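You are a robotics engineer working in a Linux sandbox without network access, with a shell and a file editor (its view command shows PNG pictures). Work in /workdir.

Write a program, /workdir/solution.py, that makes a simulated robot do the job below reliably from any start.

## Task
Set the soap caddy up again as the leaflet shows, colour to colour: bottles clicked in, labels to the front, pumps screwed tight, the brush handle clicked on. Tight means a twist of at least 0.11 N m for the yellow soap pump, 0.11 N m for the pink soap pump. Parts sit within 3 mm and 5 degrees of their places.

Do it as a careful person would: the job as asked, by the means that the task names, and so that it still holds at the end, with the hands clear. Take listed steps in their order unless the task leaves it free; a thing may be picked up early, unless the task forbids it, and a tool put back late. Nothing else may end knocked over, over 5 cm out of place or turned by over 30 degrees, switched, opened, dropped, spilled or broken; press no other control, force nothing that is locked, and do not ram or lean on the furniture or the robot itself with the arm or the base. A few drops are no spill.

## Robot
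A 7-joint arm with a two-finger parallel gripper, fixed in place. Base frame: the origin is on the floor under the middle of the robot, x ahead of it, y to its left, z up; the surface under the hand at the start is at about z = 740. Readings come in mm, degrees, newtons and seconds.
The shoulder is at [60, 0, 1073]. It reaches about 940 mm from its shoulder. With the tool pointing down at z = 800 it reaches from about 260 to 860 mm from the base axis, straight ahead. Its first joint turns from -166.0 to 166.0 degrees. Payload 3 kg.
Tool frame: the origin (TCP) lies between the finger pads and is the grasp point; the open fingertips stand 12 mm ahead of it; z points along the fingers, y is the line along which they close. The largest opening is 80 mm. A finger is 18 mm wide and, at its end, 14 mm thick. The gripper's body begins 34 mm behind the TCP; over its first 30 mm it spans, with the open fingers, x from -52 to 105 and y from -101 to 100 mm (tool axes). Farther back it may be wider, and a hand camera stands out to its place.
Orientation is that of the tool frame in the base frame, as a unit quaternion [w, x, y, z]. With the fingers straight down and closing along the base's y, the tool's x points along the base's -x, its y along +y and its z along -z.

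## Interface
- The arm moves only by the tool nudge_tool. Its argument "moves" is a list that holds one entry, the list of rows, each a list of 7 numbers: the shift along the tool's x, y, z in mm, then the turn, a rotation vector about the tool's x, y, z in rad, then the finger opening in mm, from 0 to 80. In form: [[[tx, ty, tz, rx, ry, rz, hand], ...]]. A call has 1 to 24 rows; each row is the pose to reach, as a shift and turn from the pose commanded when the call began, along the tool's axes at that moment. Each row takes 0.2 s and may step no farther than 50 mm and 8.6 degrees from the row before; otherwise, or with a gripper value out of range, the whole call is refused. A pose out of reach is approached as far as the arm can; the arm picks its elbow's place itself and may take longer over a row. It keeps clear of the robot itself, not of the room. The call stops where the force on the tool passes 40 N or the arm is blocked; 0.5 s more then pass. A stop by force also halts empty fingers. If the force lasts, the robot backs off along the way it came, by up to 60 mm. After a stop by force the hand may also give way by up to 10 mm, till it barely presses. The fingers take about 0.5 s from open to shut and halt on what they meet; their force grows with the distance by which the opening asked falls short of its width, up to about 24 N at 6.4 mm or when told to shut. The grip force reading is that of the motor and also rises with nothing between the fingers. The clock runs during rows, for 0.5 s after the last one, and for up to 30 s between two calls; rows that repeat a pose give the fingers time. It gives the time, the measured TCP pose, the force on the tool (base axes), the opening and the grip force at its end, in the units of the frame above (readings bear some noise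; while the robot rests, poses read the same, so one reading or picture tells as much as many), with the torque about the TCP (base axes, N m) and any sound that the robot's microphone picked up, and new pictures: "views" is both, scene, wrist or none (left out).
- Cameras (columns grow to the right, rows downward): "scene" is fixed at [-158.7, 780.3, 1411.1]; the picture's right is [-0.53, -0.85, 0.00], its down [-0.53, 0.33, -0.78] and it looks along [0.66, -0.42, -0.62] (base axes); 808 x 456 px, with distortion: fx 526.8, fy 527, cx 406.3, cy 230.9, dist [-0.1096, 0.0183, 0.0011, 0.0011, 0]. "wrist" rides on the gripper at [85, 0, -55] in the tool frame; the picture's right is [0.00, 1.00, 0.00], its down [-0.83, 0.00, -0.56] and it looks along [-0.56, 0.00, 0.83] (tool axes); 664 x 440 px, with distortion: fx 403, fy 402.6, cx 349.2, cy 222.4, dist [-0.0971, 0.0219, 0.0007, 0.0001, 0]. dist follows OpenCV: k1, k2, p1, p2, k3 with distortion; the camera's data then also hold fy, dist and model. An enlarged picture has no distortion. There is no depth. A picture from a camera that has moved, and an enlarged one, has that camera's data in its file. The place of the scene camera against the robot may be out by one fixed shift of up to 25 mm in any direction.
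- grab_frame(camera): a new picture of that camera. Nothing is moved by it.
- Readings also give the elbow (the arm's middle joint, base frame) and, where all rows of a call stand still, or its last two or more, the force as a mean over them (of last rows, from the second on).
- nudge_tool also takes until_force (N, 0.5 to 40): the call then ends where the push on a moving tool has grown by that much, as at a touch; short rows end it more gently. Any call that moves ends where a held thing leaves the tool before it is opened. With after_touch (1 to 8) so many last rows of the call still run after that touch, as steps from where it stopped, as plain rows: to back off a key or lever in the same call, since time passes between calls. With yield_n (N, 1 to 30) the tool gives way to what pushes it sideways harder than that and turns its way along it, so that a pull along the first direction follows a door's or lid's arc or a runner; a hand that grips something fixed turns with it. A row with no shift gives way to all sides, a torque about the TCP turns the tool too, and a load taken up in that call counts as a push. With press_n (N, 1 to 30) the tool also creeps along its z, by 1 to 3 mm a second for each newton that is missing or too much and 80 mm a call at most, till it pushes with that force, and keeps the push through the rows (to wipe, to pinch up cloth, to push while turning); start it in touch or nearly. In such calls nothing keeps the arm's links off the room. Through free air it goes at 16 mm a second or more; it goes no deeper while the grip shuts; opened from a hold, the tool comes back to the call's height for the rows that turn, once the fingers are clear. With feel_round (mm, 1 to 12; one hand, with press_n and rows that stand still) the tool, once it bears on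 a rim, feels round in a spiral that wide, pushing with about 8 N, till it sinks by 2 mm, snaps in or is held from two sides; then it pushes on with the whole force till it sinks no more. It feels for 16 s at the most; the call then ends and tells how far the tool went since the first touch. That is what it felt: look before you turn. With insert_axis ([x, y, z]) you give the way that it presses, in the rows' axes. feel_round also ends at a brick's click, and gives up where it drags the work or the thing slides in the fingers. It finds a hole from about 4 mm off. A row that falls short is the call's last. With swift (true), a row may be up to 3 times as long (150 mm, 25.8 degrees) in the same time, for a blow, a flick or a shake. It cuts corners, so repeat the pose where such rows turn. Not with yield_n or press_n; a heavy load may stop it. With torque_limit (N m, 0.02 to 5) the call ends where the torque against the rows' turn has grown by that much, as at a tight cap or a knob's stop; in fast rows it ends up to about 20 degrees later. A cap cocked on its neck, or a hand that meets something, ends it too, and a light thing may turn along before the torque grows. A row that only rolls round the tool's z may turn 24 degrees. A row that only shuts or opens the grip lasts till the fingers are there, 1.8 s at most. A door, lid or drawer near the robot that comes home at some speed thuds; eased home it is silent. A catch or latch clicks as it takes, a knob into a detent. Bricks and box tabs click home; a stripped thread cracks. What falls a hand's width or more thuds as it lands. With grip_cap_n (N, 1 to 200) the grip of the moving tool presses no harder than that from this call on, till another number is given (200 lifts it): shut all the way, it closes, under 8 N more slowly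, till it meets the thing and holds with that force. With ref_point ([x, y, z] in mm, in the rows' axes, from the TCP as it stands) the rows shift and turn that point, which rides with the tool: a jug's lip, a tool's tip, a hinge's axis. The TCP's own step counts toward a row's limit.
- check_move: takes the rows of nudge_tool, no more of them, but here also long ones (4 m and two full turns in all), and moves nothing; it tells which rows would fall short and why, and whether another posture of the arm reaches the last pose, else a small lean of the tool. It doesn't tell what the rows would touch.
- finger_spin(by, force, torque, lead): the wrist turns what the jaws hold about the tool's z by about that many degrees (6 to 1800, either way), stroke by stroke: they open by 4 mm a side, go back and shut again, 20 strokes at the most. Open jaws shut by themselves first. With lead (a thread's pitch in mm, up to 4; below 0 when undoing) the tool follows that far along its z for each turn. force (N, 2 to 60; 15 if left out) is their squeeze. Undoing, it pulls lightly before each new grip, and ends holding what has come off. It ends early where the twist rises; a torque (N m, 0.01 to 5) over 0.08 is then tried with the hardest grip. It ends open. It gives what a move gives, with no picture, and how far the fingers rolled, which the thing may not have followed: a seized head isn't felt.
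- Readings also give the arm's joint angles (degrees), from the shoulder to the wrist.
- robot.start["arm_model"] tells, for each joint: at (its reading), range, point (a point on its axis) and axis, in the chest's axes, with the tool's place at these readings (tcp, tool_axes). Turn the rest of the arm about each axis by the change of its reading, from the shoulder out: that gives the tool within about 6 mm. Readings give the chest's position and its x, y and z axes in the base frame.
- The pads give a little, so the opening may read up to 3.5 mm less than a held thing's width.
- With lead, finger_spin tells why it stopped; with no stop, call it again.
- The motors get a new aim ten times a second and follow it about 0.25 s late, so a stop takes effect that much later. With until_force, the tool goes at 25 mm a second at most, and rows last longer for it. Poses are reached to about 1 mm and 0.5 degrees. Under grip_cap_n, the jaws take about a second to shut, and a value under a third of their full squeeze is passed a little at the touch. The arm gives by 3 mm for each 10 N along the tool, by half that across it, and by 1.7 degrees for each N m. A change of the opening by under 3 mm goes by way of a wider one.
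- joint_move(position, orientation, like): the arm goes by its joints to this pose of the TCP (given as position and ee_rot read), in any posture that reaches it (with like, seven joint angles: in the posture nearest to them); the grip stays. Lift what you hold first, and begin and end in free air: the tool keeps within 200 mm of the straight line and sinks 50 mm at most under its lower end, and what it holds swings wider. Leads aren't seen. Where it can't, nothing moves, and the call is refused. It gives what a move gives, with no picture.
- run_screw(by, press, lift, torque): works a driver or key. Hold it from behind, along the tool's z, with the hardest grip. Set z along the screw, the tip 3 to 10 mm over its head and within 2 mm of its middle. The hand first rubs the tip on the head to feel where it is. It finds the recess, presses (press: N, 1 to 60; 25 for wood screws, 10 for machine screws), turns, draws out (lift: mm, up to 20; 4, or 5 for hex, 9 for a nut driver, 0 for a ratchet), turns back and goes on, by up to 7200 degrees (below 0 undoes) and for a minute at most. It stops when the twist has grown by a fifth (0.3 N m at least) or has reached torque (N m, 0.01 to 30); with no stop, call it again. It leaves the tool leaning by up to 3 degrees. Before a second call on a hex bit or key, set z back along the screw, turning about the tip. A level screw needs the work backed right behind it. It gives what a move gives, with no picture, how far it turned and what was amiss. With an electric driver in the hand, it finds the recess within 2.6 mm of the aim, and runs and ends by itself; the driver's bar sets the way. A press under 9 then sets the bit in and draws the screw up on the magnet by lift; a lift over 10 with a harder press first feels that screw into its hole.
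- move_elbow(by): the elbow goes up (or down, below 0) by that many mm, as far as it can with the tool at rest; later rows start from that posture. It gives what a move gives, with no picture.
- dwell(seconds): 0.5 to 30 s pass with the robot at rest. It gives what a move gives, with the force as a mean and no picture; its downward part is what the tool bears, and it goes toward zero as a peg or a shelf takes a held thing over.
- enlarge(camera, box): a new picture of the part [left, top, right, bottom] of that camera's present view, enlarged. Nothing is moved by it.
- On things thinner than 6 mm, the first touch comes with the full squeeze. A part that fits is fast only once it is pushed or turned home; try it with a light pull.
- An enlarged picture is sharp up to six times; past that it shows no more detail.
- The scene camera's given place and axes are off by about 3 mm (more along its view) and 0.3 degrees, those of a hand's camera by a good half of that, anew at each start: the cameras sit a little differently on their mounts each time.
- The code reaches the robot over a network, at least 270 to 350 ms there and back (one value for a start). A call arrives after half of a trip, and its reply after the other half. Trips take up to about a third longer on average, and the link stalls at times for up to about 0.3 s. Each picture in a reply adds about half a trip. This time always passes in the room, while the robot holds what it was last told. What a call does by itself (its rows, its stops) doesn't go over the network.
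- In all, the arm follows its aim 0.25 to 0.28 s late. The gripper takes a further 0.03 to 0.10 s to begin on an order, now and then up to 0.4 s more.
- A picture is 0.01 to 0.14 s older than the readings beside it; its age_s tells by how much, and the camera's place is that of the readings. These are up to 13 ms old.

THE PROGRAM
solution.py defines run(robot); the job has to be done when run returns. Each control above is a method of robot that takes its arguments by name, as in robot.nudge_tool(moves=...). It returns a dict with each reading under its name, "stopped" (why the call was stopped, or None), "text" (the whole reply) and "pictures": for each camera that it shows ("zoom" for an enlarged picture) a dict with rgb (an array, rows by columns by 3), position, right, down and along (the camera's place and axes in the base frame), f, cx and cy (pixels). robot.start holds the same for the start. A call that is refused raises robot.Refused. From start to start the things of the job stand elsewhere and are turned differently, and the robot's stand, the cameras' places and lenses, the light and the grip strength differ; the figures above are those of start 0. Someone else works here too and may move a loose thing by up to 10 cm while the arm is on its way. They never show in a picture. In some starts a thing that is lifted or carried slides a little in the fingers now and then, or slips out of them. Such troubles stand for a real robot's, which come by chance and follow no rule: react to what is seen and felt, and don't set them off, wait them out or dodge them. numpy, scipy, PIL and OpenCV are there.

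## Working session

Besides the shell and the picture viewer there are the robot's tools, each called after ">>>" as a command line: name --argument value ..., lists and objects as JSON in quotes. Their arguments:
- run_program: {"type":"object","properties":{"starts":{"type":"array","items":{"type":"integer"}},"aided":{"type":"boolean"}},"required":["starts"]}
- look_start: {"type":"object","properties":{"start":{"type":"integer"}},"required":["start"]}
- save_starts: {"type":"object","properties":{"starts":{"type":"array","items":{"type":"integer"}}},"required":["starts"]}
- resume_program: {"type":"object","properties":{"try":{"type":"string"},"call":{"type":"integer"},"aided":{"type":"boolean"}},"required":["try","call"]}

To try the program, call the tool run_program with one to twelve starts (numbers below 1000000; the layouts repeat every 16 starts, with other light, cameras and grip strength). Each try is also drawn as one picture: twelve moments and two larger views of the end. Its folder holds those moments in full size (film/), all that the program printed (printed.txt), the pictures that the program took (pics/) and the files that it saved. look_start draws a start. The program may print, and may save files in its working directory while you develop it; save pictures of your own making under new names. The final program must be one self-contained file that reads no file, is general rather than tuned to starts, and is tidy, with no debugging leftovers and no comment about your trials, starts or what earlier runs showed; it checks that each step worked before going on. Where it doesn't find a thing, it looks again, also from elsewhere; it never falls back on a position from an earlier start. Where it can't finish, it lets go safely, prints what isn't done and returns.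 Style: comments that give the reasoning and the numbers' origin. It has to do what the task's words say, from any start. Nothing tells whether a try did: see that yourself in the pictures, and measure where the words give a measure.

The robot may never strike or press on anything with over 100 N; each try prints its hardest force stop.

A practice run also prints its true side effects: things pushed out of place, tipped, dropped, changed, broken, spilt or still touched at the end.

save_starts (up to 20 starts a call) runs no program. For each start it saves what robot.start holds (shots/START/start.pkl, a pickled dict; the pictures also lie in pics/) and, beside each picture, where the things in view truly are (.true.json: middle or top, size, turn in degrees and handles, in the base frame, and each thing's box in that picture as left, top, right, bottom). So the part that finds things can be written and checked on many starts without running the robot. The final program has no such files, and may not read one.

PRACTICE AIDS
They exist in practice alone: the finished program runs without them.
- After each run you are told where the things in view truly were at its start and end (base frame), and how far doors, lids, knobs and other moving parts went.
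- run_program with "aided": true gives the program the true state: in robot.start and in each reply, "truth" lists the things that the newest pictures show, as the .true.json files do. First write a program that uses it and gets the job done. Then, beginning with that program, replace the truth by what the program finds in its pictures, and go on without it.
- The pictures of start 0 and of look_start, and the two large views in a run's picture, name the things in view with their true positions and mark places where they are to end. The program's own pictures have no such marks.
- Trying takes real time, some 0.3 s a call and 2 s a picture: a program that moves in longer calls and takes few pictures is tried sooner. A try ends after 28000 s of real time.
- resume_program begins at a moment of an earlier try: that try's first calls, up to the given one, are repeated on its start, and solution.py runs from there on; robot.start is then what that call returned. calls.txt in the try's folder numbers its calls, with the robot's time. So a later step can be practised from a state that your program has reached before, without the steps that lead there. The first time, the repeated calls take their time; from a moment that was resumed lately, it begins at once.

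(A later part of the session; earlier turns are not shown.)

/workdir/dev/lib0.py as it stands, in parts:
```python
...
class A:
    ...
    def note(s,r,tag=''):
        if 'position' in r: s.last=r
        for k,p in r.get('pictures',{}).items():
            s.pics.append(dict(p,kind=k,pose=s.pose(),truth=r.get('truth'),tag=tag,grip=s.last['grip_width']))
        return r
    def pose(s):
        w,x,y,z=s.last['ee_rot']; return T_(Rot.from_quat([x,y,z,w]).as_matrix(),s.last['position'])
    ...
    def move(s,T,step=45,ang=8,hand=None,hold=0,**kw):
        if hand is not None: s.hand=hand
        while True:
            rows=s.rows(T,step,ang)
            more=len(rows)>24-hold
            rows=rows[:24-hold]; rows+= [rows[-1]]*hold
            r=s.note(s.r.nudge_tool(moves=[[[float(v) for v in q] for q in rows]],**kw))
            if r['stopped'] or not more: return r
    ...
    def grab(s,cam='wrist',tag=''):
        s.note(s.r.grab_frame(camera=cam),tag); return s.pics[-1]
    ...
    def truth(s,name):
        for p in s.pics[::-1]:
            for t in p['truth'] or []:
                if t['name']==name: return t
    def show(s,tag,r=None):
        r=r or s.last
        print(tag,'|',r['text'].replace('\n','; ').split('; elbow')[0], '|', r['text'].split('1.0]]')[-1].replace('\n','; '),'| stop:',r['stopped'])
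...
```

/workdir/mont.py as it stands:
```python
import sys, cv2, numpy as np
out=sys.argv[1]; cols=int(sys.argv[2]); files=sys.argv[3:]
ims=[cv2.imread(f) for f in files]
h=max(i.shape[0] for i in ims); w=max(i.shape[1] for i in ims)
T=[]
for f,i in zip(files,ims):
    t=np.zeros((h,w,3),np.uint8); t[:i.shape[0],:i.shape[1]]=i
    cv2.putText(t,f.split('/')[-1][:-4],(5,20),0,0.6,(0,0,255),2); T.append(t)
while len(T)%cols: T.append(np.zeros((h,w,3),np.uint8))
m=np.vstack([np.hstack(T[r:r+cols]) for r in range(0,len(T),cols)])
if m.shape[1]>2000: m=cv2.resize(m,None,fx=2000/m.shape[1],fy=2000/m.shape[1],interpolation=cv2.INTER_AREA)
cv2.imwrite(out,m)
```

```bash
cd /workdir; cat dev/e5.py; cat dev/e4.py 2>/dev/null | head -120; cat dev/brief.sh; cat dev/shapes_dev.py; cat dev/devfit.py
```

```text
def run(robot):
    a=A(robot); a.hand=0
    def T(n):
        a.grab('scene'); t=a.truth(n); print('   truth',t['name'],t['centre'],t['yaw'],t['tilt'],t['foot_top_z'])
    r=robot.dwell(seconds=0.5); a.note(r); a.show('start')
    def steps(d,n,lim,hand=0):
        for k in range(n):
            r=a.note(robot.nudge_tool(moves=[[[0,0,d,0,0,0,hand]]*3])); a.show('step %g'%d)
            if abs(r['mean force'][2])>lim or r['stopped'] or 'heard' in r['text']: break
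    P=a.pose(); P[2,3]=886; a.move(P,step=10); P[2,3]=880.5; a.move(P,step=3); a.show('880')
    a.grip(44); a.show('open'); T('pink soap pump'); T('hand soap bottle')
    a.shift([0,0,-3]); a.grip(0); a.show('shut')
    steps(1.5,4,4)
    r=a.note(robot.nudge_tool(moves=[[[0,0,0.14*k,0,0,np.radians(20*k),0] for k in range(1,8)]])); a.show('turn')
    T('pink soap pump'); T('hand soap bottle')
    steps(-1,15,20)
    T('hand soap bottle')
    steps(-2,1,20)
    T('hand soap bottle')
    steps(1,15,20)
    T('hand soap bottle')
    steps(-1,15,20)
    a.shift([0,0,12]); a.show('up')
    T('hand soap bottle')
    steps(1,25,20)
    T('hand soap bottle')
def run(robot):
    a=A(robot)
    C=np.array([556.1,386.75,0]); cy=-86.59
    def cad(x,z): return C+rz(cy)@np.array([x,0,z])+[0,0,740]
    def err(T):
        P=a.pose(); return P[:3,3]-T[:3,3], np.degrees(Rot.from_matrix(P[:3,:3]@T[:3,:3].T).as_rotvec())
    def go(p,yaw,lean=0,h=1000,n=3):
        U=a.pose(); U[2,3]=max(h,U[2,3]); a.move(U)
        a.move(down([p[0],p[1],h],yaw,lean)); T=down(p,yaw,lean); a.move(T,step=30); print('err',*err(T))
        for k in range(n): a.move(T); print('err',*err(T))
    def snap(tag,dz=-30,mm=90):
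        a.grab('wrist',tag); a.zoom('scene',a.pose()[:3,3]+[0,0,dz],mm,tag)
    def T(n):
        a.grab('scene'); t=a.truth(n); print('   truth',t['name'],t['centre'],t['yaw'],t['tilt'],t['foot_top_z'])
    def job(n,p,yaw,w,q,yaw2,force=5,pre=25,lift=80,rel=True):
        print('=====',n)
        a.hand=w; go(p,yaw); a.show('at'); snap(n+' open')
        a.grip(0,grip_cap_n=200); a.show('shut')
        a.shift([0,0,lift],step=20); a.show('lift'); snap(n+' held'); T(n)
        go(q+[0,0,pre],yaw2); snap(n+' over'); T(n)
        r=a.move(down(q+[0,0,-8],yaw2),step=4,until_force=force); a.show('touch'); print(q); T(n)
        if rel: a.grip(w); a.shift([0,0,100]); T(n)
    job('sponge rack',[288.3,603.2,783],129.5-180+0,65,cad(-31,14+43),cy)
    job('brush head',[234.4,478.1,740+32],30,62,cad(50,14+32),cy,pre=35)
    job('hand soap bottle',[409.1,540.8,740+84],-51.25,78,cad(113,14+84),cy,8,pre=35)
    job('pink soap pump',[776.7,235.4,839],-42+45,44,cad(113,14+112-10+17),cy+45+90,4,pre=85,lift=90,rel=False)
    a.save()
#!/bin/bash
sed -E 's/; joint angles: \[[^]]*\]//; s/; ee_rot: \[[^]]*\]//; s/; force: \[[^]]*\]; mean/; mean/; s/wrist_torque/tq/; s/grip_width/w/; s/grip_force/gf/; s/position: //; s/\| stop: None//' "$1"
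def caddy(base=14.,sx=113.,so=34.,si=28.,top=40.,ch=3.,tx=-31.,thx=39.,thy=23.,tw=5.,tt=22.,cx=50.,ci=22.2,cw=4.,ct=34.,pad=22.,L=155.,W=50.,z0=2.,r=2.,ch2=2.):
    P=[(block((-L,L),(-W,W),(z0,base),r),'white')]
    for s,c in ((-1,'yellow'),(1,'pink')):
        P+=[(q,'white') for q in wall(oblong(s*sx,si,si),[(0,base-1),(so-si,base-1),(so-si,top),(ch,top),(0,top-ch)])]
        P+=[(block((s*sx-pad,s*sx+pad),(-pad,pad),(base-1,base+0.3)),c)]
    P+=[(q,'white') for q in wall(oblong(tx,thx,thy),[(0,base-1),(tw,base-1),(tw,tt),(ch2,tt),(0,tt-ch2)])]
    P+=[(q,'white') for q in wall(lathe((ci,0),at=(cx,0))[:,:2],[(0,base-1),(cw,base-1),(cw,ct),(2,ct),(0,ct-2)])]
    return Shape(P)
def rack(t=3.,x=33.,y=18.,r=2.,h=44.,k=36.,xt=32.,yt=21.,L=38.,W=22.,h2=44.,rr=1.):
    P=[(block((-L,L),(-W,W),(0,t),rr),'steel')]
    for s,hh in ((-1,h),(1,h2)):
        for e in (-1,1):
            P+=[(rod((e*x,s*y,t-1),(e*x,s*y,k),r),'steel'),(rod((e*x,s*y,k),(e*xt,s*yt,hh),r),'steel')]
        P+=[(rod((-xt,s*yt,hh),(xt,s*yt,hh),r),'steel')]
    return Shape(P)
def sponge(L=37.,y0=-13.5,y1=7.,y2=13.5,H=56.,r=4.,L2=37.,r2=2.,H2=56.):
    return Shape([(block((-L,L),(y0,y1),(0,H),r),'purple'),(block((-L2,L2),(y1,y2),(0,H2),r2),'dark')])
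def head(rb=20.5,rt=18.,z0=20.,R=21.,z1=32.,z2=36.,rs=4.,H=47.,R0=21.):
    return Shape([(lathe((rb,0),(rt,z0)),'bristle'),(lathe((R0,z0),(R,z1),(8,z2),sides=32),'wood'),(lathe((rs,z2-1),(rs,H-1.5),(rs-1.5,H),sides=16),'steel')])
def bottle(w=27.,h=94.,r=4.,rn=12.,ri=9.5,H=112.,rc=15.,hc=98.,c='pink',w2=27.):
    return Shape([(block((-w,w),(-w2,w2),(0,h),r),c),(lathe((rc,h-0.5),(rn,hc)),c),(lathe((rn,h),(rn,H)),c),(lathe((ri,H-1),(ri,H+0.2)),'dark')])
exec(open('/workdir/dev/a_geom.py').read())
import pickle, inspect
np.set_printoptions(precision=2, suppress=True, linewidth=170)
from scipy.spatial import cKDTree
class V:
    def __init__(s,p):
        s.p=p; s.T=np.eye(4); s.T[:3,:3]=Rotation.from_matrix(np.c_[p['right'],p['down'],p['along']]).as_matrix(); s.T[:3,3]=p['position']
        s.img=cv2.GaussianBlur(p['rgb'].astype(np.float32),(0,0),0.7); s.C=np.eye(4)
    def cam(s): return s.T@s.C
    def proj(s,P):
        p=s.p; d=apply(inverse(s.cam()),P); x=d[...,0]/d[...,2]; y=d[...,1]/d[...,2]
        if 'dist' in p:
            k1,k2,p1,p2,k3=p['dist']; r2=x*x+y*y; k=1+k1*r2+k2*r2*r2
            x,y=x*k+2*p1*x*y+p2*(r2+2*x*x), y*k+p1*(r2+2*y*y)+2*p2*x*y
        return np.stack([p['cx']+p['f']*x,p['cy']+p.get('fy',p['f'])*y],-1)
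def samples(v,S,T):
    eye=v.cam()[:3,3]; i,rim=S.outline(apply(inverse(T),eye))
    P=apply(T,S.edge[i]); t=S.edge_along[i]@T[:3,:3].T; c=np.cross(unit(P-eye),t); m=unit(c)
    return P,m,S.edge_length[i]*np.linalg.norm(c,axis=1),rim
def detect(v,S,T,rng):
    P,m,w,rim=samples(v,S,T)
    uv=v.proj(P); H,W=v.img.shape[:2]; ok=(uv[:,0]>5)&(uv[:,0]<W-5)&(uv[:,1]>5)&(uv[:,1]<H-5)&(w>0.3)
    P,m,w=P[ok],m[ok],w[ok]
    d=np.linspace(-rng*2,rng*2,61); uv=v.proj(P[:,None]+d[None,:,None]*m[:,None]).astype(np.float32)
    pr=cv2.remap(v.img,uv[...,0],uv[...,1],cv2.INTER_CUBIC)
    g=np.linalg.norm(np.gradient(pr,axis=1),axis=2)/(d[1]-d[0])
    pk=np.zeros(g.shape,bool); pk[:,1:-1]=(g[:,1:-1]>=g[:,2:])&(g[:,1:-1]>g[:,:-2])
    s=pk*np.sqrt(g)*np.exp(-d**2/(2*rng**2)); k=s.argmax(1); gg=g[np.arange(len(k)),k]
    ok=(gg>15)&(s.max(1)>0)
    return (P+d[k][:,None]*m)[ok],m[ok],(w*np.minimum(gg/60,1))[ok]
def draw(v,objs,scale=1):
    im=cv2.resize(v.p['rgb'][...,::-1].copy(),None,fx=scale,fy=scale)
    for S,T in objs:
        P,m,w,rim=samples(v,S,T)
        for (a,b),r in zip((v.proj(P)+.5)*scale-.5,rim): cv2.circle(im,(int(round(a*8)),int(round(b*8))),8,(0,0,255) if r else (0,255,0),-1,cv2.LINE_AA,3)
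    return im
def tile(ims,cols,name,maxw=2000):
    h=max(i.shape[0] for i in ims); w=max(i.shape[1] for i in ims)
    ims=[np.pad(i,((0,h-i.shape[0]),(0,w-i.shape[1]),(0,0))) for i in ims]
    while len(ims)%cols: ims.append(np.zeros_like(ims[0]))
    m=np.vstack([np.hstack(ims[r:r+cols]) for r in range(0,len(ims),cols)])
    if m.shape[1]>maxw: m=cv2.resize(m,None,fx=maxw/m.shape[1],fy=maxw/m.shape[1],interpolation=cv2.INTER_AREA)
    cv2.imwrite('/workdir/tmp/'+name,m)
def shapefit(fn,views,T0,free,cal=False,dof=(0,1,5),rngs=(2,1.5,1,.7,.5,.4),init={},T_of=None):
    par={k:p.default for k,p in inspect.signature(fn).parameters.items()}; par.update(init)
    T=T0.copy(); C=views[0].C.copy()
    for it,rng in enumerate(rngs):
        fr=free if it>0 else []
        S=fn(**par); obs=[]
        for v in views:
            Q,m,w=detect(v,S,T if T_of is None else T_of(v)@T,rng); obs.append((v.proj(Q),v.proj(Q+0.1*m),w,np.linalg.norm(Q-v.cam()[:3,3],axis=1)/v.p['f']))
        def res(S,T,C):
            out=[]
            for v,(q,q2,w,sc) in zip(views,obs):
                v.C=C; P,m,ww,_=samples(v,S,T if T_of is None else T_of(v)@T); u=v.proj(P); n=unit(v.proj(P+0.1*m)-u); nq=unit(q2-q)
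                _,j=cKDTree(u).query(q,k=8)
                dd=q[:,None]-u[j]; dn=(dd*n[j]).sum(2); dt=np.abs(dd[...,0]*n[j][...,1]-dd[...,1]*n[j][...,0]); cs=(n[j]*nq[:,None]).sum(2)
                cost=np.abs(dn)+np.maximum(0,dt-2/sc[:,None])+100*(np.abs(cs)<0.9)
                k=cost.argmin(1); a=np.arange(len(k)); out.append(dn[a,k]*np.sign(cs[a,k])*sc)
            return np.concatenate(out)
        r0=res(S,T,C); J=[]
        for k in dof:
            e=np.zeros(6); e[k]=0.05 if k<3 else 0.001; J.append((res(S,T@twisted(e),C)-r0))
        if cal:
            for k in range(6):
                e=np.zeros(6); e[k]=0.05 if k<3 else 0.0003; J.append((res(S,T,C@twisted(e))-r0))
        for k in fr: J.append(res(fn(**dict(par,**{k:par[k]+0.05})),T,C)-r0)
        J=np.array(J).T; w=np.concatenate([o[2] for o in obs])*(np.abs(J).max(1)<0.3); x=np.zeros(J.shape[1])
        for _ in range(8):
            r=r0+J@x; W=w/(1+(r/(0.4*rng))**2)**2
            x=-np.linalg.solve(J.T@(J*W[:,None])+1e-3*np.eye(len(x)),J.T@(W*r0))
        e=np.zeros(6)
        for i,k in enumerate(dof): e[k]=x[i]*(0.05 if k<3 else 0.001)
        T=T@twisted(e); x=x[len(dof):]
        if cal: C=C@twisted(x[:6]*np.r_[[.05]*3,[.0003]*3]); x=x[6:]
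        for k,d in zip(fr,x): par[k]+=d*0.05
        for v in views: v.C=C
    print(fn.__name__,'median res',np.median(np.abs(r)).round(3),'pos',T[:3,3],'yaw',heading(T[:3,0]).round(2),'C',C[:3,3],np.degrees(rotvec(C)))
    print('   ',{k:round(float(par[k]),2) for k in free})
    return fn(**par),T,C
exec(open('/workdir/dev/shapes_dev.py').read())
```

View /workdir/start0/pics/000_scene.png

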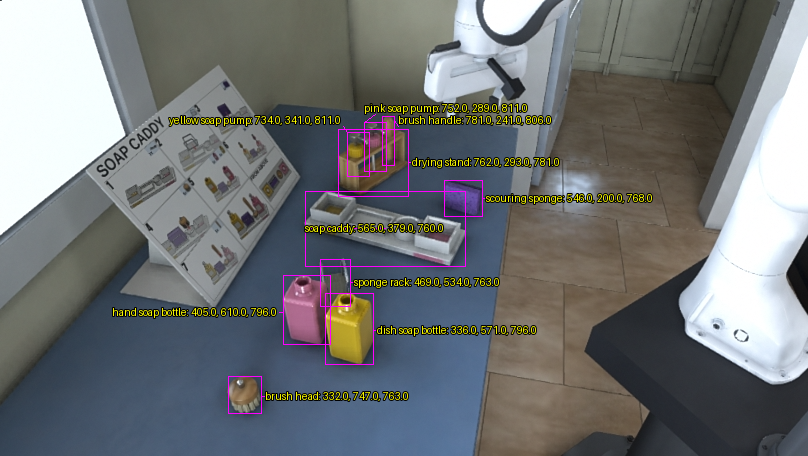

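```bash
cd /workdir; python mont.py tmp/all.png 3 $(for i in 0 1 2 3 4 5 6 7 8 9 10 11; do ls shots/$i/pics/*scene.png; done); cat shots/12/pics/*scene.true.json | head -c 3000; ls runs/004_start12/pics | head -100; tail -5 runs/007_start12/calls.txt
```

```text
{"time_s": 0.0, "things": [{"name": "soap caddy", "centre": [556.0, 387.0, 760.0], "size": [310.0, 100.0, 40.0], "yaw": -87.0, "tilt": 0, "foot_top_z": [740.0, 780.0], "box": [391, 223, 451, 350]}, {"name": "sponge rack", "centre": [289.0, 603.0, 763.0], "size": [76.0, 46.0, 46.0], "yaw": 130.0, "tilt": 0, "foot_top_z": [740.0, 786.0], "box": [290, 191, 323, 226]}, {"name": "scouring sponge", "centre": [459.0, 211.0, 768.0], "size": [74.0, 27.0, 56.0], "yaw": -76.0, "tilt": 0, "foot_top_z": [740.0, 796.0], "box": [360, 328, 382, 376]}, {"name": "brush head", "centre": [235.0, 478.0, 763.0], "size": [42.0, 42.0, 47.0], "yaw": 141.0, "tilt": 0, "foot_top_z": [740.0, 787.0], "box": [267, 239, 287, 261]}, {"name": "dish soap bottle", "centre": [390.0, 778.0, 796.0], "size": [54.0, 54.0, 112.0], "yaw": -171.0, "tilt": 0, "foot_top_z": [740.0, 852.0], "box": [338, 131, 362, 173]}, {"name": "yellow soap pump", "centre": [729.0, 265.0, 811.0], "size": [34.0, 54.0, 118.0], "yaw": -42.0, "tilt": 0, "foot_top_z": [752.0, 870.0], "box": [505, 290, 525, 328]}, {"name": "hand soap bottle", "centre": [409.0, 541.0, 796.0], "size": [54.0, 54.0, 112.0], "yaw": -51.0, "tilt": 0, "foot_top_z": [740.0, 852.0], "box": [336, 196, 369, 244]}, {"name": "pink soap pump", "centre": [770.0, 228.0, 811.0], "size": [34.0, 54.0, 118.0], "yaw": -42.0, "tilt": 0, "foot_top_z": [752.0, 870.0], "box": [529, 306, 550, 344]}, {"name": "brush handle", "centre": [818.0, 199.0, 806.0], "size": [25.0, 25.0, 116.0], "yaw": -42.0, "tilt": 0, "foot_top_z":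 [748.0, 864.0], "box": [549, 325, 576, 365]}]}000_scene.json
000_scene.png
000_wrist.json
000_wrist.png
006_wrist.json
006_wrist.png
007_zoom.json
007_zoom.png
012_wrist.json
012_wrist.png
013_zoom.json
013_zoom.png
018_wrist.json
018_wrist.png
019_zoom.json
019_zoom.png
023_wrist.json
023_wrist.png
025_zoom.json
025_zoom.png
029_wrist.json
029_wrist.png
030_zoom.json
030_zoom.png
036_wrist.json
036_wrist.png
037_zoom.json
037_zoom.png
042_wrist.json
042_wrist.png
043_zoom.json
043_zoom.png
048_wrist.json
048_wrist.png
049_zoom.json
049_zoom.png
054_wrist.json
054_wrist.png
055_zoom.json
055_zoom.png
060_wrist.json
060_wrist.png
061_zoom.json
061_zoom.png
066_wrist.json
066_wrist.png
067_zoom.json
067_zoom.png
072_wrist.json
072_wrist.png
073_zoom.json
073_zoom.png
078_wrist.json
078_wrist.png
079_zoom.json
079_zoom.png
084_wrist.json
084_wrist.png
085_zoom.json
085_zoom.png
090_wrist.json
090_wrist.png
091_zoom.json
091_zoom.png
096_wrist.json
096_wrist.png
097_zoom.json
097_zoom.png
102_wrist.json
102_wrist.png
103_zoom.json
103_zoom.png
108_wrist.json
108_wrist.png
109_zoom.json
109_zoom.png
114_wrist.json
114_wrist.png
115_zoom.json
115_zoom.png
120_wrist.json
120_wrist.png
121_zoom.json
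121_zoom.png
125_wrist.json
125_wrist.png
127_zoom.json
127_zoom.png
131_wrist.json
131_wrist.png
132_zoom.json
132_zoom.png
137_wrist.json
137_wrist.png
138_zoom.json
138_zoom.png
143_wrist.json
143_wrist.png
144_zoom.json
144_zoom.png
101 119.1 s grab_frame
102 119.5 s enlarge
103 120.0 s grab_frame
104 125.6 s nudge_tool
105 125.9 s grab_frame
```

View /workdir/tmp/all.png

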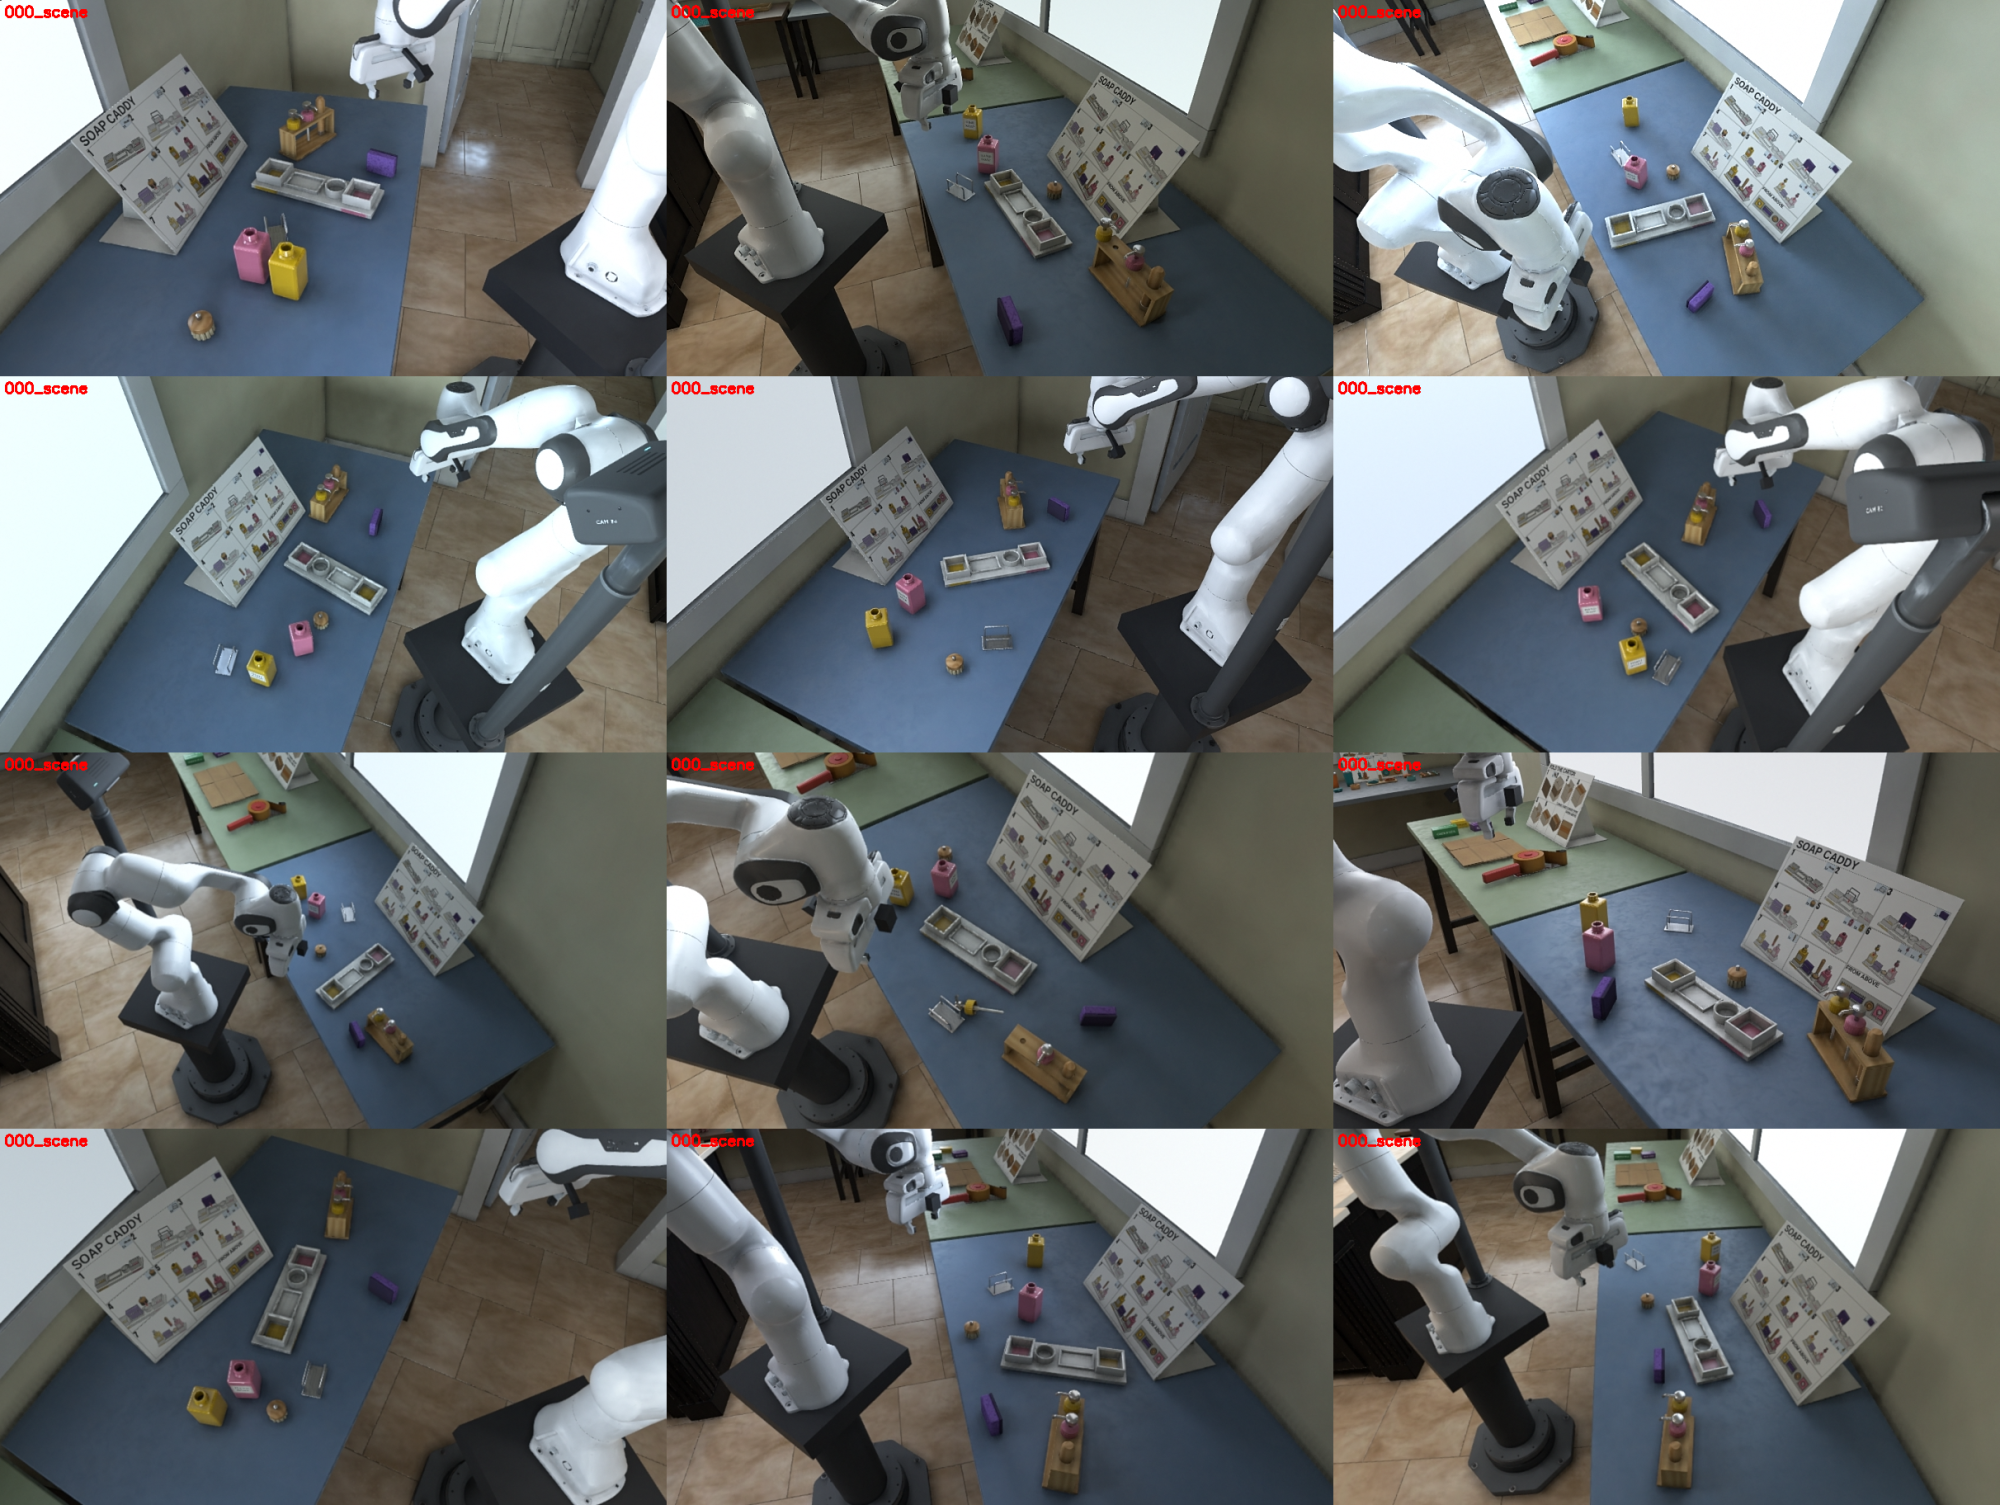

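```bash
cd /workdir; bash dev/brief.sh runs/011_start12/printed.txt | cut -c1-210 | head -90
```

```text
start | t: 119.7; [563.0, 273.7, 958.6]; mean force: [0.03, -0.13, -0.35]; tq: [0.02, -0.03, 0.04]; w: 32.6; gf: 28.7 |  
880 | t: 123.3; [562.9, 273.4, 880.6]; force: [-0.8, -1.0, -0.2]; tq: [-0.03, 0.0, 0.0]; w: 32.6; gf: 28.6 |  
open | t: 124.8; [563.0, 273.4, 880.4]; mean force: [0.24, -0.19, -0.03]; tq: [-0.01, -0.02, -0.01]; w: 44.5; gf: 0.2 |  
   truth pink soap pump [564.0, 264.0, 849.0] 4.0 0 [790.0, 908.0]
   truth hand soap bottle [563.0, 274.0, 810.0] -87.0 0 [754.0, 866.0]
shut | t: 127.9; [563.0, 273.8, 877.2]; mean force: [-0.62, 0.3, 0.38]; tq: [-0.01, -0.06, 0.0]; w: 32.3; gf: 28.5 | ; heard: pop 
step 1.5 | t: 129.3; [563.0, 273.8, 877.2]; mean force: [-1.24, -0.17, 2.47]; tq: [0.0, -0.06, -0.03]; w: 32.3; gf: 28.6 |  
step 1.5 | t: 130.8; [563.0, 273.9, 877.2]; mean force: [-2.05, -0.85, 6.88]; tq: [-0.03, 0.0, 0.0]; w: 32.3; gf: 29.3 |  
turn | t: 132.9; [563.2, 273.9, 876.2]; force: [1.1, 0.9, 6.4]; tq: [-0.1, -0.03, -0.01]; w: 32.3; gf: 29.4 |  
   truth pink soap pump [556.0, 281.0, 848.0] -136.0 0 [788.0, 907.0]
   truth hand soap bottle [563.0, 274.0, 810.0] -87.0 0 [754.0, 866.0]
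step -1 | t: 135.3; [563.2, 273.9, 876.1]; mean force: [0.19, 1.1, 5.5]; tq: [-0.05, -0.03, 0.01]; w: 32.3; gf: 29.2 |  
step -1 | t: 136.7; [562.9, 273.8, 876.2]; mean force: [1.5, 0.97, 2.74]; tq: [-0.02, -0.04, 0.03]; w: 32.3; gf: 29.6 |  
step -1 | t: 138.1; [562.9, 273.9, 876.2]; mean force: [0.7, 0.81, 0.55]; tq: [0.01, -0.04, 0.0]; w: 32.3; gf: 29.5 |  
step -1 | t: 140.2; [563.1, 274.1, 877.7]; mean force: [0.08, -0.21, -0.02]; tq: [0.01, 0.01, -0.01]; w: 32.3; gf: 28.9 |  
step -1 | t: 141.7; [562.8, 274.1, 877.2]; mean force: [0.05, 0.03, 0.29]; tq: [-0.02, -0.01, 0.0]; w: 32.3; gf: 28.7 |  
step -1 | t: 143.1; [562.9, 273.9, 878.9]; mean force: [0.3, 0.25, -0.24]; tq: [0.0, 0.0, 0.0]; w: 32.3; gf: 29.6 |  
step -1 | t: 144.4; [562.8, 274.0, 880.1]; mean force: [-0.08, 0.14, -3.17]; tq: [0.04, 0.03, -0.01]; w: 32.3; gf: 28.8 |  
step -1 | t: 145.8; [562.9, 273.8, 881.2]; mean force: [0.17, 0.08, -2.69]; tq: [-0.01, -0.02, 0.0]; w: 32.3; gf: 29.1 |  
step -1 | t: 147.2; [562.8, 274.0, 882.2]; mean force: [0.09, -0.21, -2.68]; tq: [0.02, -0.01, 0.03]; w: 32.3; gf: 28.5 |  
step -1 | t: 148.7; [563.0, 273.7, 883.2]; mean force: [-0.29, -0.1, -2.99]; tq: [-0.02, 0.03, -0.01]; w: 32.3; gf: 28.9 |  
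step -1 | t: 150.1; [563.0, 273.7, 884.1]; mean force: [0.14, -0.02, -3.04]; tq: [-0.01, -0.01, 0.0]; w: 32.3; gf: 28.7 |  
step -1 | t: 151.4; [563.1, 273.7, 885.4]; mean force: [0.02, -0.09, -2.98]; tq: [-0.01, -0.02, -0.03]; w: 32.3; gf: 29.0 |  
step -1 | t: 152.8; [562.8, 273.9, 886.4]; mean force: [-0.13, 0.11, -2.99]; tq: [0.0, 0.03, -0.01]; w: 32.3; gf: 29.0 |  
step -1 | t: 154.3; [563.1, 273.8, 887.4]; mean force: [-0.35, 0.01, -2.98]; tq: [0.0, -0.01, 0.0]; w: 32.3; gf: 29.4 |  
step -1 | t: 155.7; [562.7, 273.8, 888.4]; mean force: [0.04, -0.2, -3.02]; tq: [-0.01, -0.01, 0.0]; w: 32.3; gf: 28.8 |  
   truth hand soap bottle [563.0, 273.0, 822.0] -86.0 0 [766.0, 879.0]
step -2 | t: 157.6; [562.8, 273.7, 890.0]; mean force: [-0.15, -0.01, -2.98]; tq: [0.0, 0.0, -0.01]; w: 32.3; gf: 28.9 |  
   truth hand soap bottle [563.0, 273.0, 824.0] -86.0 0 [768.0, 880.0]
step 1 | t: 159.5; [562.9, 273.6, 888.9]; mean force: [-0.1, -0.07, -3.2]; tq: [0.04, 0.02, 0.0]; w: 32.3; gf: 28.5 |  
step 1 | t: 160.9; [563.1, 273.9, 887.9]; mean force: [-0.08, -0.14, -3.26]; tq: [-0.03, 0.02, 0.03]; w: 32.3; gf: 29.2 |  
step 1 | t: 162.3; [563.1, 273.5, 886.8]; mean force: [0.63, -0.04, -3.12]; tq: [0.0, 0.02, 0.02]; w: 32.3; gf: 28.4 |  
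step 1 | t: 163.7; [562.9, 273.8, 886.0]; mean force: [-0.14, -0.16, -2.95]; tq: [0.02, -0.02, 0.02]; w: 32.3; gf: 29.3 |  
step 1 | t: 165.1; [562.7, 273.7, 884.9]; mean force: [0.05, 0.3, -2.76]; tq: [0.01, -0.01, 0.0]; w: 32.3; gf: 29.1 |  
step 1 | t: 166.5; [562.9, 273.7, 884.1]; mean force: [-0.14, -0.14, -3.24]; tq: [0.02, 0.02, 0.0]; w: 32.3; gf: 28.8 |  
step 1 | t: 167.9; [562.7, 273.4, 883.2]; mean force: [-0.18, -0.27, -2.83]; tq: [0.01, -0.02, 0.01]; w: 32.3; gf: 28.7 |  
step 1 | t: 169.3; [563.0, 273.8, 882.3]; mean force: [0.12, 0.11, -2.94]; tq: [0.03, 0.01, 0.0]; w: 32.3; gf: 28.6 |  
step 1 | t: 170.7; [562.9, 273.6, 881.5]; mean force: [-0.22, -0.02, -2.8]; tq: [-0.01, -0.04, 0.02]; w: 32.3; gf: 28.6 |  
step 1 | t: 172.1; [562.8, 273.7, 880.5]; mean force: [0.3, 0.37, -3.09]; tq: [0.0, 0.0, 0.01]; w: 32.3; gf: 29.1 |  
step 1 | t: 173.5; [562.8, 273.8, 879.5]; mean force: [-0.03, 0.13, -2.91]; tq: [0.01, 0.0, 0.0]; w: 32.3; gf: 28.5 |  
step 1 | t: 174.9; [563.0, 273.8, 878.1]; mean force: [0.12, 0.03, -2.94]; tq: [0.02, -0.04, 0.01]; w: 32.3; gf: 28.8 |  
step 1 | t: 176.3; [562.9, 273.7, 877.4]; mean force: [-0.07, 0.34, -2.77]; tq: [0.02, -0.03, -0.02]; w: 32.3; gf: 28.9 |  
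step 1 | t: 177.7; [563.0, 273.8, 877.2]; mean force: [0.03, 0.14, -1.28]; tq: [0.01, 0.01, 0.02]; w: 32.3; gf: 28.7 |  
step 1 | t: 179.1; [563.0, 273.8, 877.0]; mean force: [-0.41, 0.39, 2.09]; tq: [-0.01, 0.01, 0.05]; w: 32.3; gf: 29.1 |  
   truth hand soap bottle [563.0, 274.0, 811.0] -86.0 0 [755.0, 867.0]
step -1 | t: 181.6; [563.0, 273.8, 877.0]; mean force: [-0.03, 0.04, 0.76]; tq: [0.0, 0.0, -0.05]; w: 32.3; gf: 28.5 |  
step -1 | t: 183.0; [562.9, 273.8, 877.1]; mean force: [-0.01, 0.27, 0.46]; tq: [-0.03, 0.0, 0.02]; w: 32.3; gf: 29.0 |  
step -1 | t: 184.4; [562.9, 273.8, 877.3]; mean force: [0.24, 0.25, -2.6]; tq: [0.0, -0.02, -0.03]; w: 32.3; gf: 28.9 |  
step -1 | t: 185.8; [562.9, 273.9, 878.2]; mean force: [-0.22, 0.12, -2.83]; tq: [0.01, 0.01, 0.0]; w: 32.3; gf: 29.2 |  
step -1 | t: 187.2; [562.9, 273.9, 878.2]; mean force: [-0.04, 0.15, -3.23]; tq: [-0.02, -0.03, 0.0]; w: 32.3; gf: 29.0 |  
step -1 | t: 188.6; [563.0, 273.8, 879.8]; mean force: [-0.23, 0.11, -3.4]; tq: [-0.06, -0.01, 0.01]; w: 32.3; gf: 29.4 |  
step -1 | t: 190.0; [562.8, 273.6, 880.8]; mean force: [-0.11, 0.02, -3.17]; tq: [-0.03, 0.0, 0.0]; w: 32.3; gf: 29.6 |  
step -1 | t: 191.5; [562.7, 273.8, 882.0]; mean force: [0.17, 0.03, -2.9]; tq: [-0.01, 0.01, 0.02]; w: 32.3; gf: 28.9 |  
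step -1 | t: 192.8; [562.8, 273.8, 883.0]; mean force: [-0.02, 0.17, -2.66]; tq: [-0.01, 0.0, 0.01]; w: 32.3; gf: 28.7 |  
step -1 | t: 194.2; [562.8, 273.5, 883.9]; mean force: [0.11, -0.28, -2.96]; tq: [-0.04, 0.01, -0.02]; w: 32.3; gf: 29.1 |  
step -1 | t: 195.6; [563.0, 273.6, 885.3]; mean force: [0.0, -0.16, -2.98]; tq: [-0.03, 0.02, 0.0]; w: 32.3; gf: 28.8 |  
step -1 | t: 197.1; [562.9, 273.7, 886.1]; mean force: [-0.04, 0.04, -2.94]; tq: [0.01, -0.01, 0.02]; w: 32.3; gf: 28.5 |  
step -1 | t: 198.5; [562.9, 273.3, 886.9]; mean force: [-0.01, -0.18, -2.89]; tq: [0.02, 0.01, 0.01]; w: 32.3; gf: 28.7 |  
step -1 | t: 199.9; [562.9, 273.7, 888.2]; mean force: [0.15, 0.2, -2.9]; tq: [0.01, 0.0, 0.0]; w: 32.3; gf: 29.2 |  
step -1 | t: 201.4; [562.7, 273.7, 889.2]; mean force: [-0.34, -0.21, -2.88]; tq: [-0.01, -0.03, 0.02]; w: 32.3; gf: 28.9 |  
up | t: 202.4; [562.3, 273.6, 902.5]; force: [0.2, -0.3, -2.8]; tq: [0.0, 0.0, -0.02]; w: 32.3; gf: 29.1 |  
   truth hand soap bottle [562.0, 273.0, 836.0] -86.0 0 [780.0, 892.0]
step 1 | t: 204.3; [562.6, 273.7, 900.8]; mean force: [0.24, -0.3, -3.12]; tq: [-0.02, -0.01, 0.03]; w: 32.3; gf: 29.3 |  
step 1 | t: 205.7; [562.8, 273.3, 899.6]; mean force: [-0.11, 0.11, -2.79]; tq: [0.02, -0.02, -0.01]; w: 32.3; gf: 28.9 |  
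step 1 | t: 207.1; [562.7, 273.5, 899.1]; mean force: [0.23, -0.06, -3.12]; tq: [-0.01, 0.02, 0.02]; w: 32.3; gf: 28.4 |  
step 1 | t: 208.4; [562.5, 273.4, 897.8]; mean force: [0.04, 0.03, -3.07]; tq: [0.0, 0.03, 0.02]; w: 32.3; gf: 29.0 |  
step 1 | t: 209.9; [562.6, 273.5, 896.8]; mean force: [-0.51, 0.12, -2.91]; tq: [-0.03, 0.01, 0.0]; w: 32.3; gf: 28.9 |  
step 1 | t: 211.3; [562.5, 273.5, 896.0]; mean force: [0.22, -0.11, -3.03]; tq: [-0.01, 0.04, -0.03]; w: 32.3; gf: 28.9 |  
step 1 | t: 212.7; [562.7, 273.6, 895.0]; mean force: [-0.03, -0.15, -3.15]; tq: [0.01, 0.05, 0.01]; w: 32.3; gf: 29.1 |  
step 1 | t: 214.1; [562.5, 273.5, 894.2]; mean force: [0.01, 0.02, -2.73]; tq: [-0.02, 0.0, 0.02]; w: 32.3; gf: 28.9 |  
step 1 | t: 215.5; [562.6, 273.6, 893.2]; mean force: [-0.16, 0.04, -3.02]; tq: [0.0, -0.02, 0.0]; w: 32.3; gf: 29.7 |  
step 1 | t: 216.9; [562.6, 273.6, 892.2]; mean force: [0.11, 0.15, -2.9]; tq: [0.03, 0.02, 0.03]; w: 32.3; gf: 29.6 |  
step 1 | t: 218.3; [562.8, 273.5, 890.8]; mean force: [0.09, 0.33, -3.16]; tq: [-0.02, -0.01, -0.03]; w: 32.3; gf: 29.4 |  
step 1 | t: 219.7; [562.6, 273.5, 889.9]; mean force: [-0.14, 0.14, -3.15]; tq: [0.02, 0.01, -0.01]; w: 32.3; gf: 29.1 |  
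step 1 | t: 221.1; [562.6, 273.5, 889.0]; mean force: [-0.17, 0.06, -3.2]; tq: [0.0, 0.01, 0.02]; w: 32.3; gf: 28.8 |  
step 1 | t: 222.7; [562.5, 273.6, 888.2]; mean force: [-0.4, -0.12, -3.28]; tq: [-0.02, 0.0, 0.0]; w: 32.3; gf: 28.6 |  
step 1 | t: 224.1; [562.8, 273.4, 887.2]; mean force: [-0.03, 0.05, -2.83]; tq: [0.01, -0.02, -0.01]; w: 32.3; gf: 29.2 |  
step 1 | t: 225.5; [562.9, 273.7, 886.4]; mean force: [-0.28, -0.28, -3.2]; tq: [-0.02, 0.01, 0.03]; w: 32.3; gf: 29.5 |  
step 1 | t: 226.8; [562.6, 273.8, 884.7]; mean force: [0.22, -0.06, -3.12]; tq: [-0.02, -0.03, 0.02]; w: 32.3; gf: 29.5 |  
step 1 | t: 228.2; [562.4, 273.9, 884.0]; mean force: [0.06, 0.0, -2.81]; tq: [-0.03, 0.02, 0.0]; w: 32.3; gf: 29.0 |  
step 1 | t: 229.7; [562.7, 273.9, 882.6]; mean force: [0.1, -0.27, -2.8]; tq: [0.0, -0.03, 0.0]; w: 32.3; gf: 29.7 |  
step 1 | t: 231.1; [562.9, 273.8, 881.4]; mean force: [0.18, 0.03, -3.06]; tq: [0.01, -0.03, -0.04]; w: 32.3; gf: 29.4 |  
step 1 | t: 232.4; [562.5, 273.8, 880.7]; mean force: [-0.2, -0.17, -3.02]; tq: [0.03, 0.02, 0.04]; w: 32.3; gf: 29.3 |  
step 1 | t: 233.8; [562.6, 273.9, 879.9]; mean force: [0.11, 0.35, -3.02]; tq: [-0.03, -0.01, 0.0]; w: 32.3; gf: 28.7 |  
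step 1 | t: 235.2; [562.6, 273.8, 879.0]; mean force: [0.09, 0.14, -3.41]; tq: [0.03, -0.01, -0.02]; w: 32.3; gf: 29.1 |  
step 1 | t: 236.6; [562.6, 273.9, 877.8]; mean force: [0.36, -0.07, -2.94]; tq: [0.02, -0.01, 0.03]; w: 32.3; gf: 29.5 |  
step 1 | t: 238.0; [562.7, 274.0, 877.2]; mean force: [0.21, -0.05, -2.48]; tq: [0.01, -0.06, 0.01]; w: 32.3; gf: 29.0 |  
   truth hand soap bottle [563.0, 274.0, 811.0] -87.0 0 [755.0, 867.0]
```

```bash
cd /workdir/dev; cat > e6.py <<'EOF'
def run(robot):
    a=A(robot); a.hand=0
    def T(n):
        a.grab('scene'); t=a.truth(n); print('   truth',t['name'],t['centre'],t['yaw'],t['tilt'],t['foot_top_z'])
    def N(tag,rows,**kw):
        r=a.note(robot.nudge_tool(moves=[[[float(v) for v in q] for q in rows]],**kw)); a.show(tag); return r
    def Z(d,h,n=3,**kw): return N('z %g h %g %s'%(d,h,kw),[[0,0,d,0,0,0,h]]*n,**kw)
    r=robot.dwell(seconds=0.5); a.note(r); a.show('start')
    P=a.pose(); P[2,3]=886; a.move(P,step=10); P[2,3]=880.5; a.move(P,step=3); a.show('880')
    Z(0,44); Z(4,44)
    Z(0,0,8,grip_cap_n=4)
    Z(2,0)
    Z(1,0)
    Z(0,0,6,grip_cap_n=10)
    Z(0,0,6,grip_cap_n=200)
    N('turn',[[0,0,0.14*k,0,0,np.radians(20*k),0] for k in range(1,8)])
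    Z(0,80)
    N('back',[[0,0,0,0,0,-np.radians(20*k),80] for k in range(1,10)])
    Z(0,0,6)
    Z(2,0)
    T('pink soap pump'); T('hand soap bottle')
    Z(-3,0); Z(-2,0);Z(-2,0);Z(-2,0);Z(-2,0); Z(-2,0)
    T('hand soap bottle')
    for k in range(9): r=Z(2,0)
    T('hand soap bottle')
    for k in range(8): r=Z(-2,0)
    T('hand soap bottle')
EOF
cat lib0.py e6.py > ../solution.py
```

```text
(no output)
```

>>> resume_program --try "007_start12" --call 103 --aided true

```text
start 12: the program ran to its end; ended at 182 s after 43 calls; force stops 0; side effects: ss pump2 is still touched; picture: runs/012_start12/film.png
truly, at the start (base frame, mm): soap caddy middle [556.0, 387.0, 760.0], turned -87.0 degrees; sponge rack middle [289.0, 603.0, 763.0], turned 130.0 degrees; scouring sponge middle [459.0, 211.0, 768.0], turned -76.0 degrees; brush head middle [235.0, 478.0, 763.0], turned 141.0 degrees; dish soap bottle middle [390.0, 778.0, 796.0], turned -171.0 degrees; yellow soap pump middle [729.0, 265.0, 811.0], turned -42.0 degrees; hand soap bottle middle [409.0, 541.0, 796.0], turned -51.0 degrees; pink soap pump middle [770.0, 228.0, 811.0], turned -42.0 degrees; brush handle middle [818.0, 199.0, 806.0], turned -42.0 degrees
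truly, at the end (base frame, mm): soap caddy middle [556.0, 387.0, 760.0], turned -87.0 degrees; scouring sponge middle [459.0, 211.0, 768.0], turned -76.0 degrees; dish soap bottle middle [390.0, 778.0, 796.0], turned -171.0 degrees; yellow soap pump middle [729.0, 265.0, 811.0], turned -42.0 degrees; hand soap bottle middle [563.0, 274.0, 818.0], turned -88.0 degrees; pink soap pump middle [554.0, 280.0, 855.0], turned -123.0 degrees; brush handle middle [818.0, 199.0, 806.0], turned -42.0 degrees; drying stand middle [777.0, 236.0, 781.0], turned -42.0 degrees; leaflet middle [687.0, 663.0, 873.0], turned -42.0 degrees
5.0, 810.0] -88.0 0 [754.0, 866.0]
z -2 h 0 {} | t: 171.5; position: [563.2, 274.4, 872.6]; ee_rot: [-0.001, -0.698, 0.716, 0.0]; force: [-2.1, 1.2, 10.8]; mean force: [-3.01, 0.59, 10.59]; wrist_torque: [-0.02, 0.07, -0.02]; grip_width: 33.4; grip_force: 28.8; joint angles: [32.0, 21.1, -3.4, 122.3, 2.1, 36.8, -61.4] |  | stop: None
z -2 h 0 {} | t: 172.9; position: [563.2, 274.5, 872.6]; ee_rot: [-0.001, -0.698, 0.716, 0.0]; force: [-1.5, -1.0, 6.5]; mean force: [-1.93, -0.58, 6.65]; wrist_torque: [-0.01, 0.01, 0.02]; grip_width: 33.4; grip_force: 29.2; joint angles: [32.0, 21.1, -3.4, 122.2, 2.1, 36.9, -61.3] |  | stop: None
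z -2 h 0 {} | t: 174.3; position: [563.2, 274.5, 872.7]; ee_rot: [-0.001, -0.698, 0.716, 0.0]; force: [-0.7, -0.5, 3.3]; mean force: [-0.68, -0.15, 2.43]; wrist_torque: [-0.02, -0.02, 0.01]; grip_width: 33.4; grip_force: 28.6; joint angles: [32.0, 21.1, -3.4, 122.3, 2.0, 36.9, -61.3] |  | stop: None
z -2 h 0 {} | t: 175.8; position: [562.5, 274.2, 872.7]; ee_rot: [-0.002, -0.698, 0.716, 0.0]; force: [0.4, -0.4, -3.2]; mean force: [0.26, 0.1, -2.46]; wrist_torque: [0.03, -0.01, 0.03]; grip_width: 33.4; grip_force: 29.5; joint angles: [32.0, 21.0, -3.3, 122.4, 2.0, 36.9, -61.3] |  | stop: None
z -2 h 0 {} | t: 177.2; position: [562.8, 274.2, 874.8]; ee_rot: [-0.002, -0.698, 0.716, 0.0]; force: [0.1, 0.9, -2.8]; mean force: [-0.04, -0.28, -2.87]; wrist_torque: [0.0, -0.01, 0.0]; grip_width: 33.4; grip_force: 28.8; joint angles: [32.0, 20.7, -3.4, 122.4, 1.9, 37.2, -61.2] |  | stop: None
z -2 h 0 {} | t: 178.6; position: [563.0, 274.0, 876.3]; ee_rot: [-0.002, -0.698, 0.716, 0.0]; force: [0.5, -0.2, -3.9]; mean force: [0.16, -0.29, -3.02]; wrist_torque: [0.04, 0.01, -0.03]; grip_width: 33.4; grip_force: 28.9; joint angles: [32.0, 20.6, -3.4, 122.4, 1.9, 37.4, -61.2] |  | stop: None
z -2 h 0 {} | t: 180.0; position: [563.0, 274.3, 878.6]; ee_rot: [-0.002, -0.698, 0.716, 0.0]; force: [-0.2, -0.1, -3.0]; mean force: [0.1, 0.05, -3.16]; wrist_torque: [0.02, 0.0, 0.0]; grip_width: 33.4; grip_force: 28.7; joint angles: [32.0, 20.3, -3.4, 122.3, 1.9, 37.6, -61.2] |  | stop: None
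z -2 h 0 {} | t: 181.4; position: [563.0, 274.2, 880.4]; ee_rot: [-0.002, -0.698, 0.716, 0.0]; force: [0.1, -0.8, -3.2]; mean force: [-0.04, -0.14, -2.73]; wrist_torque: [0.01, 0.0, -0.02]; grip_width: 33.4; grip_force: 28.6; joint angles: [32.0, 20.1, -3.4, 122.3, 1.9, 37.9, -61.2] |  | stop: None
   truth hand soap bottle [563.0, 274.0, 818.0] -88.0 0 [762.0, 874.0]
```

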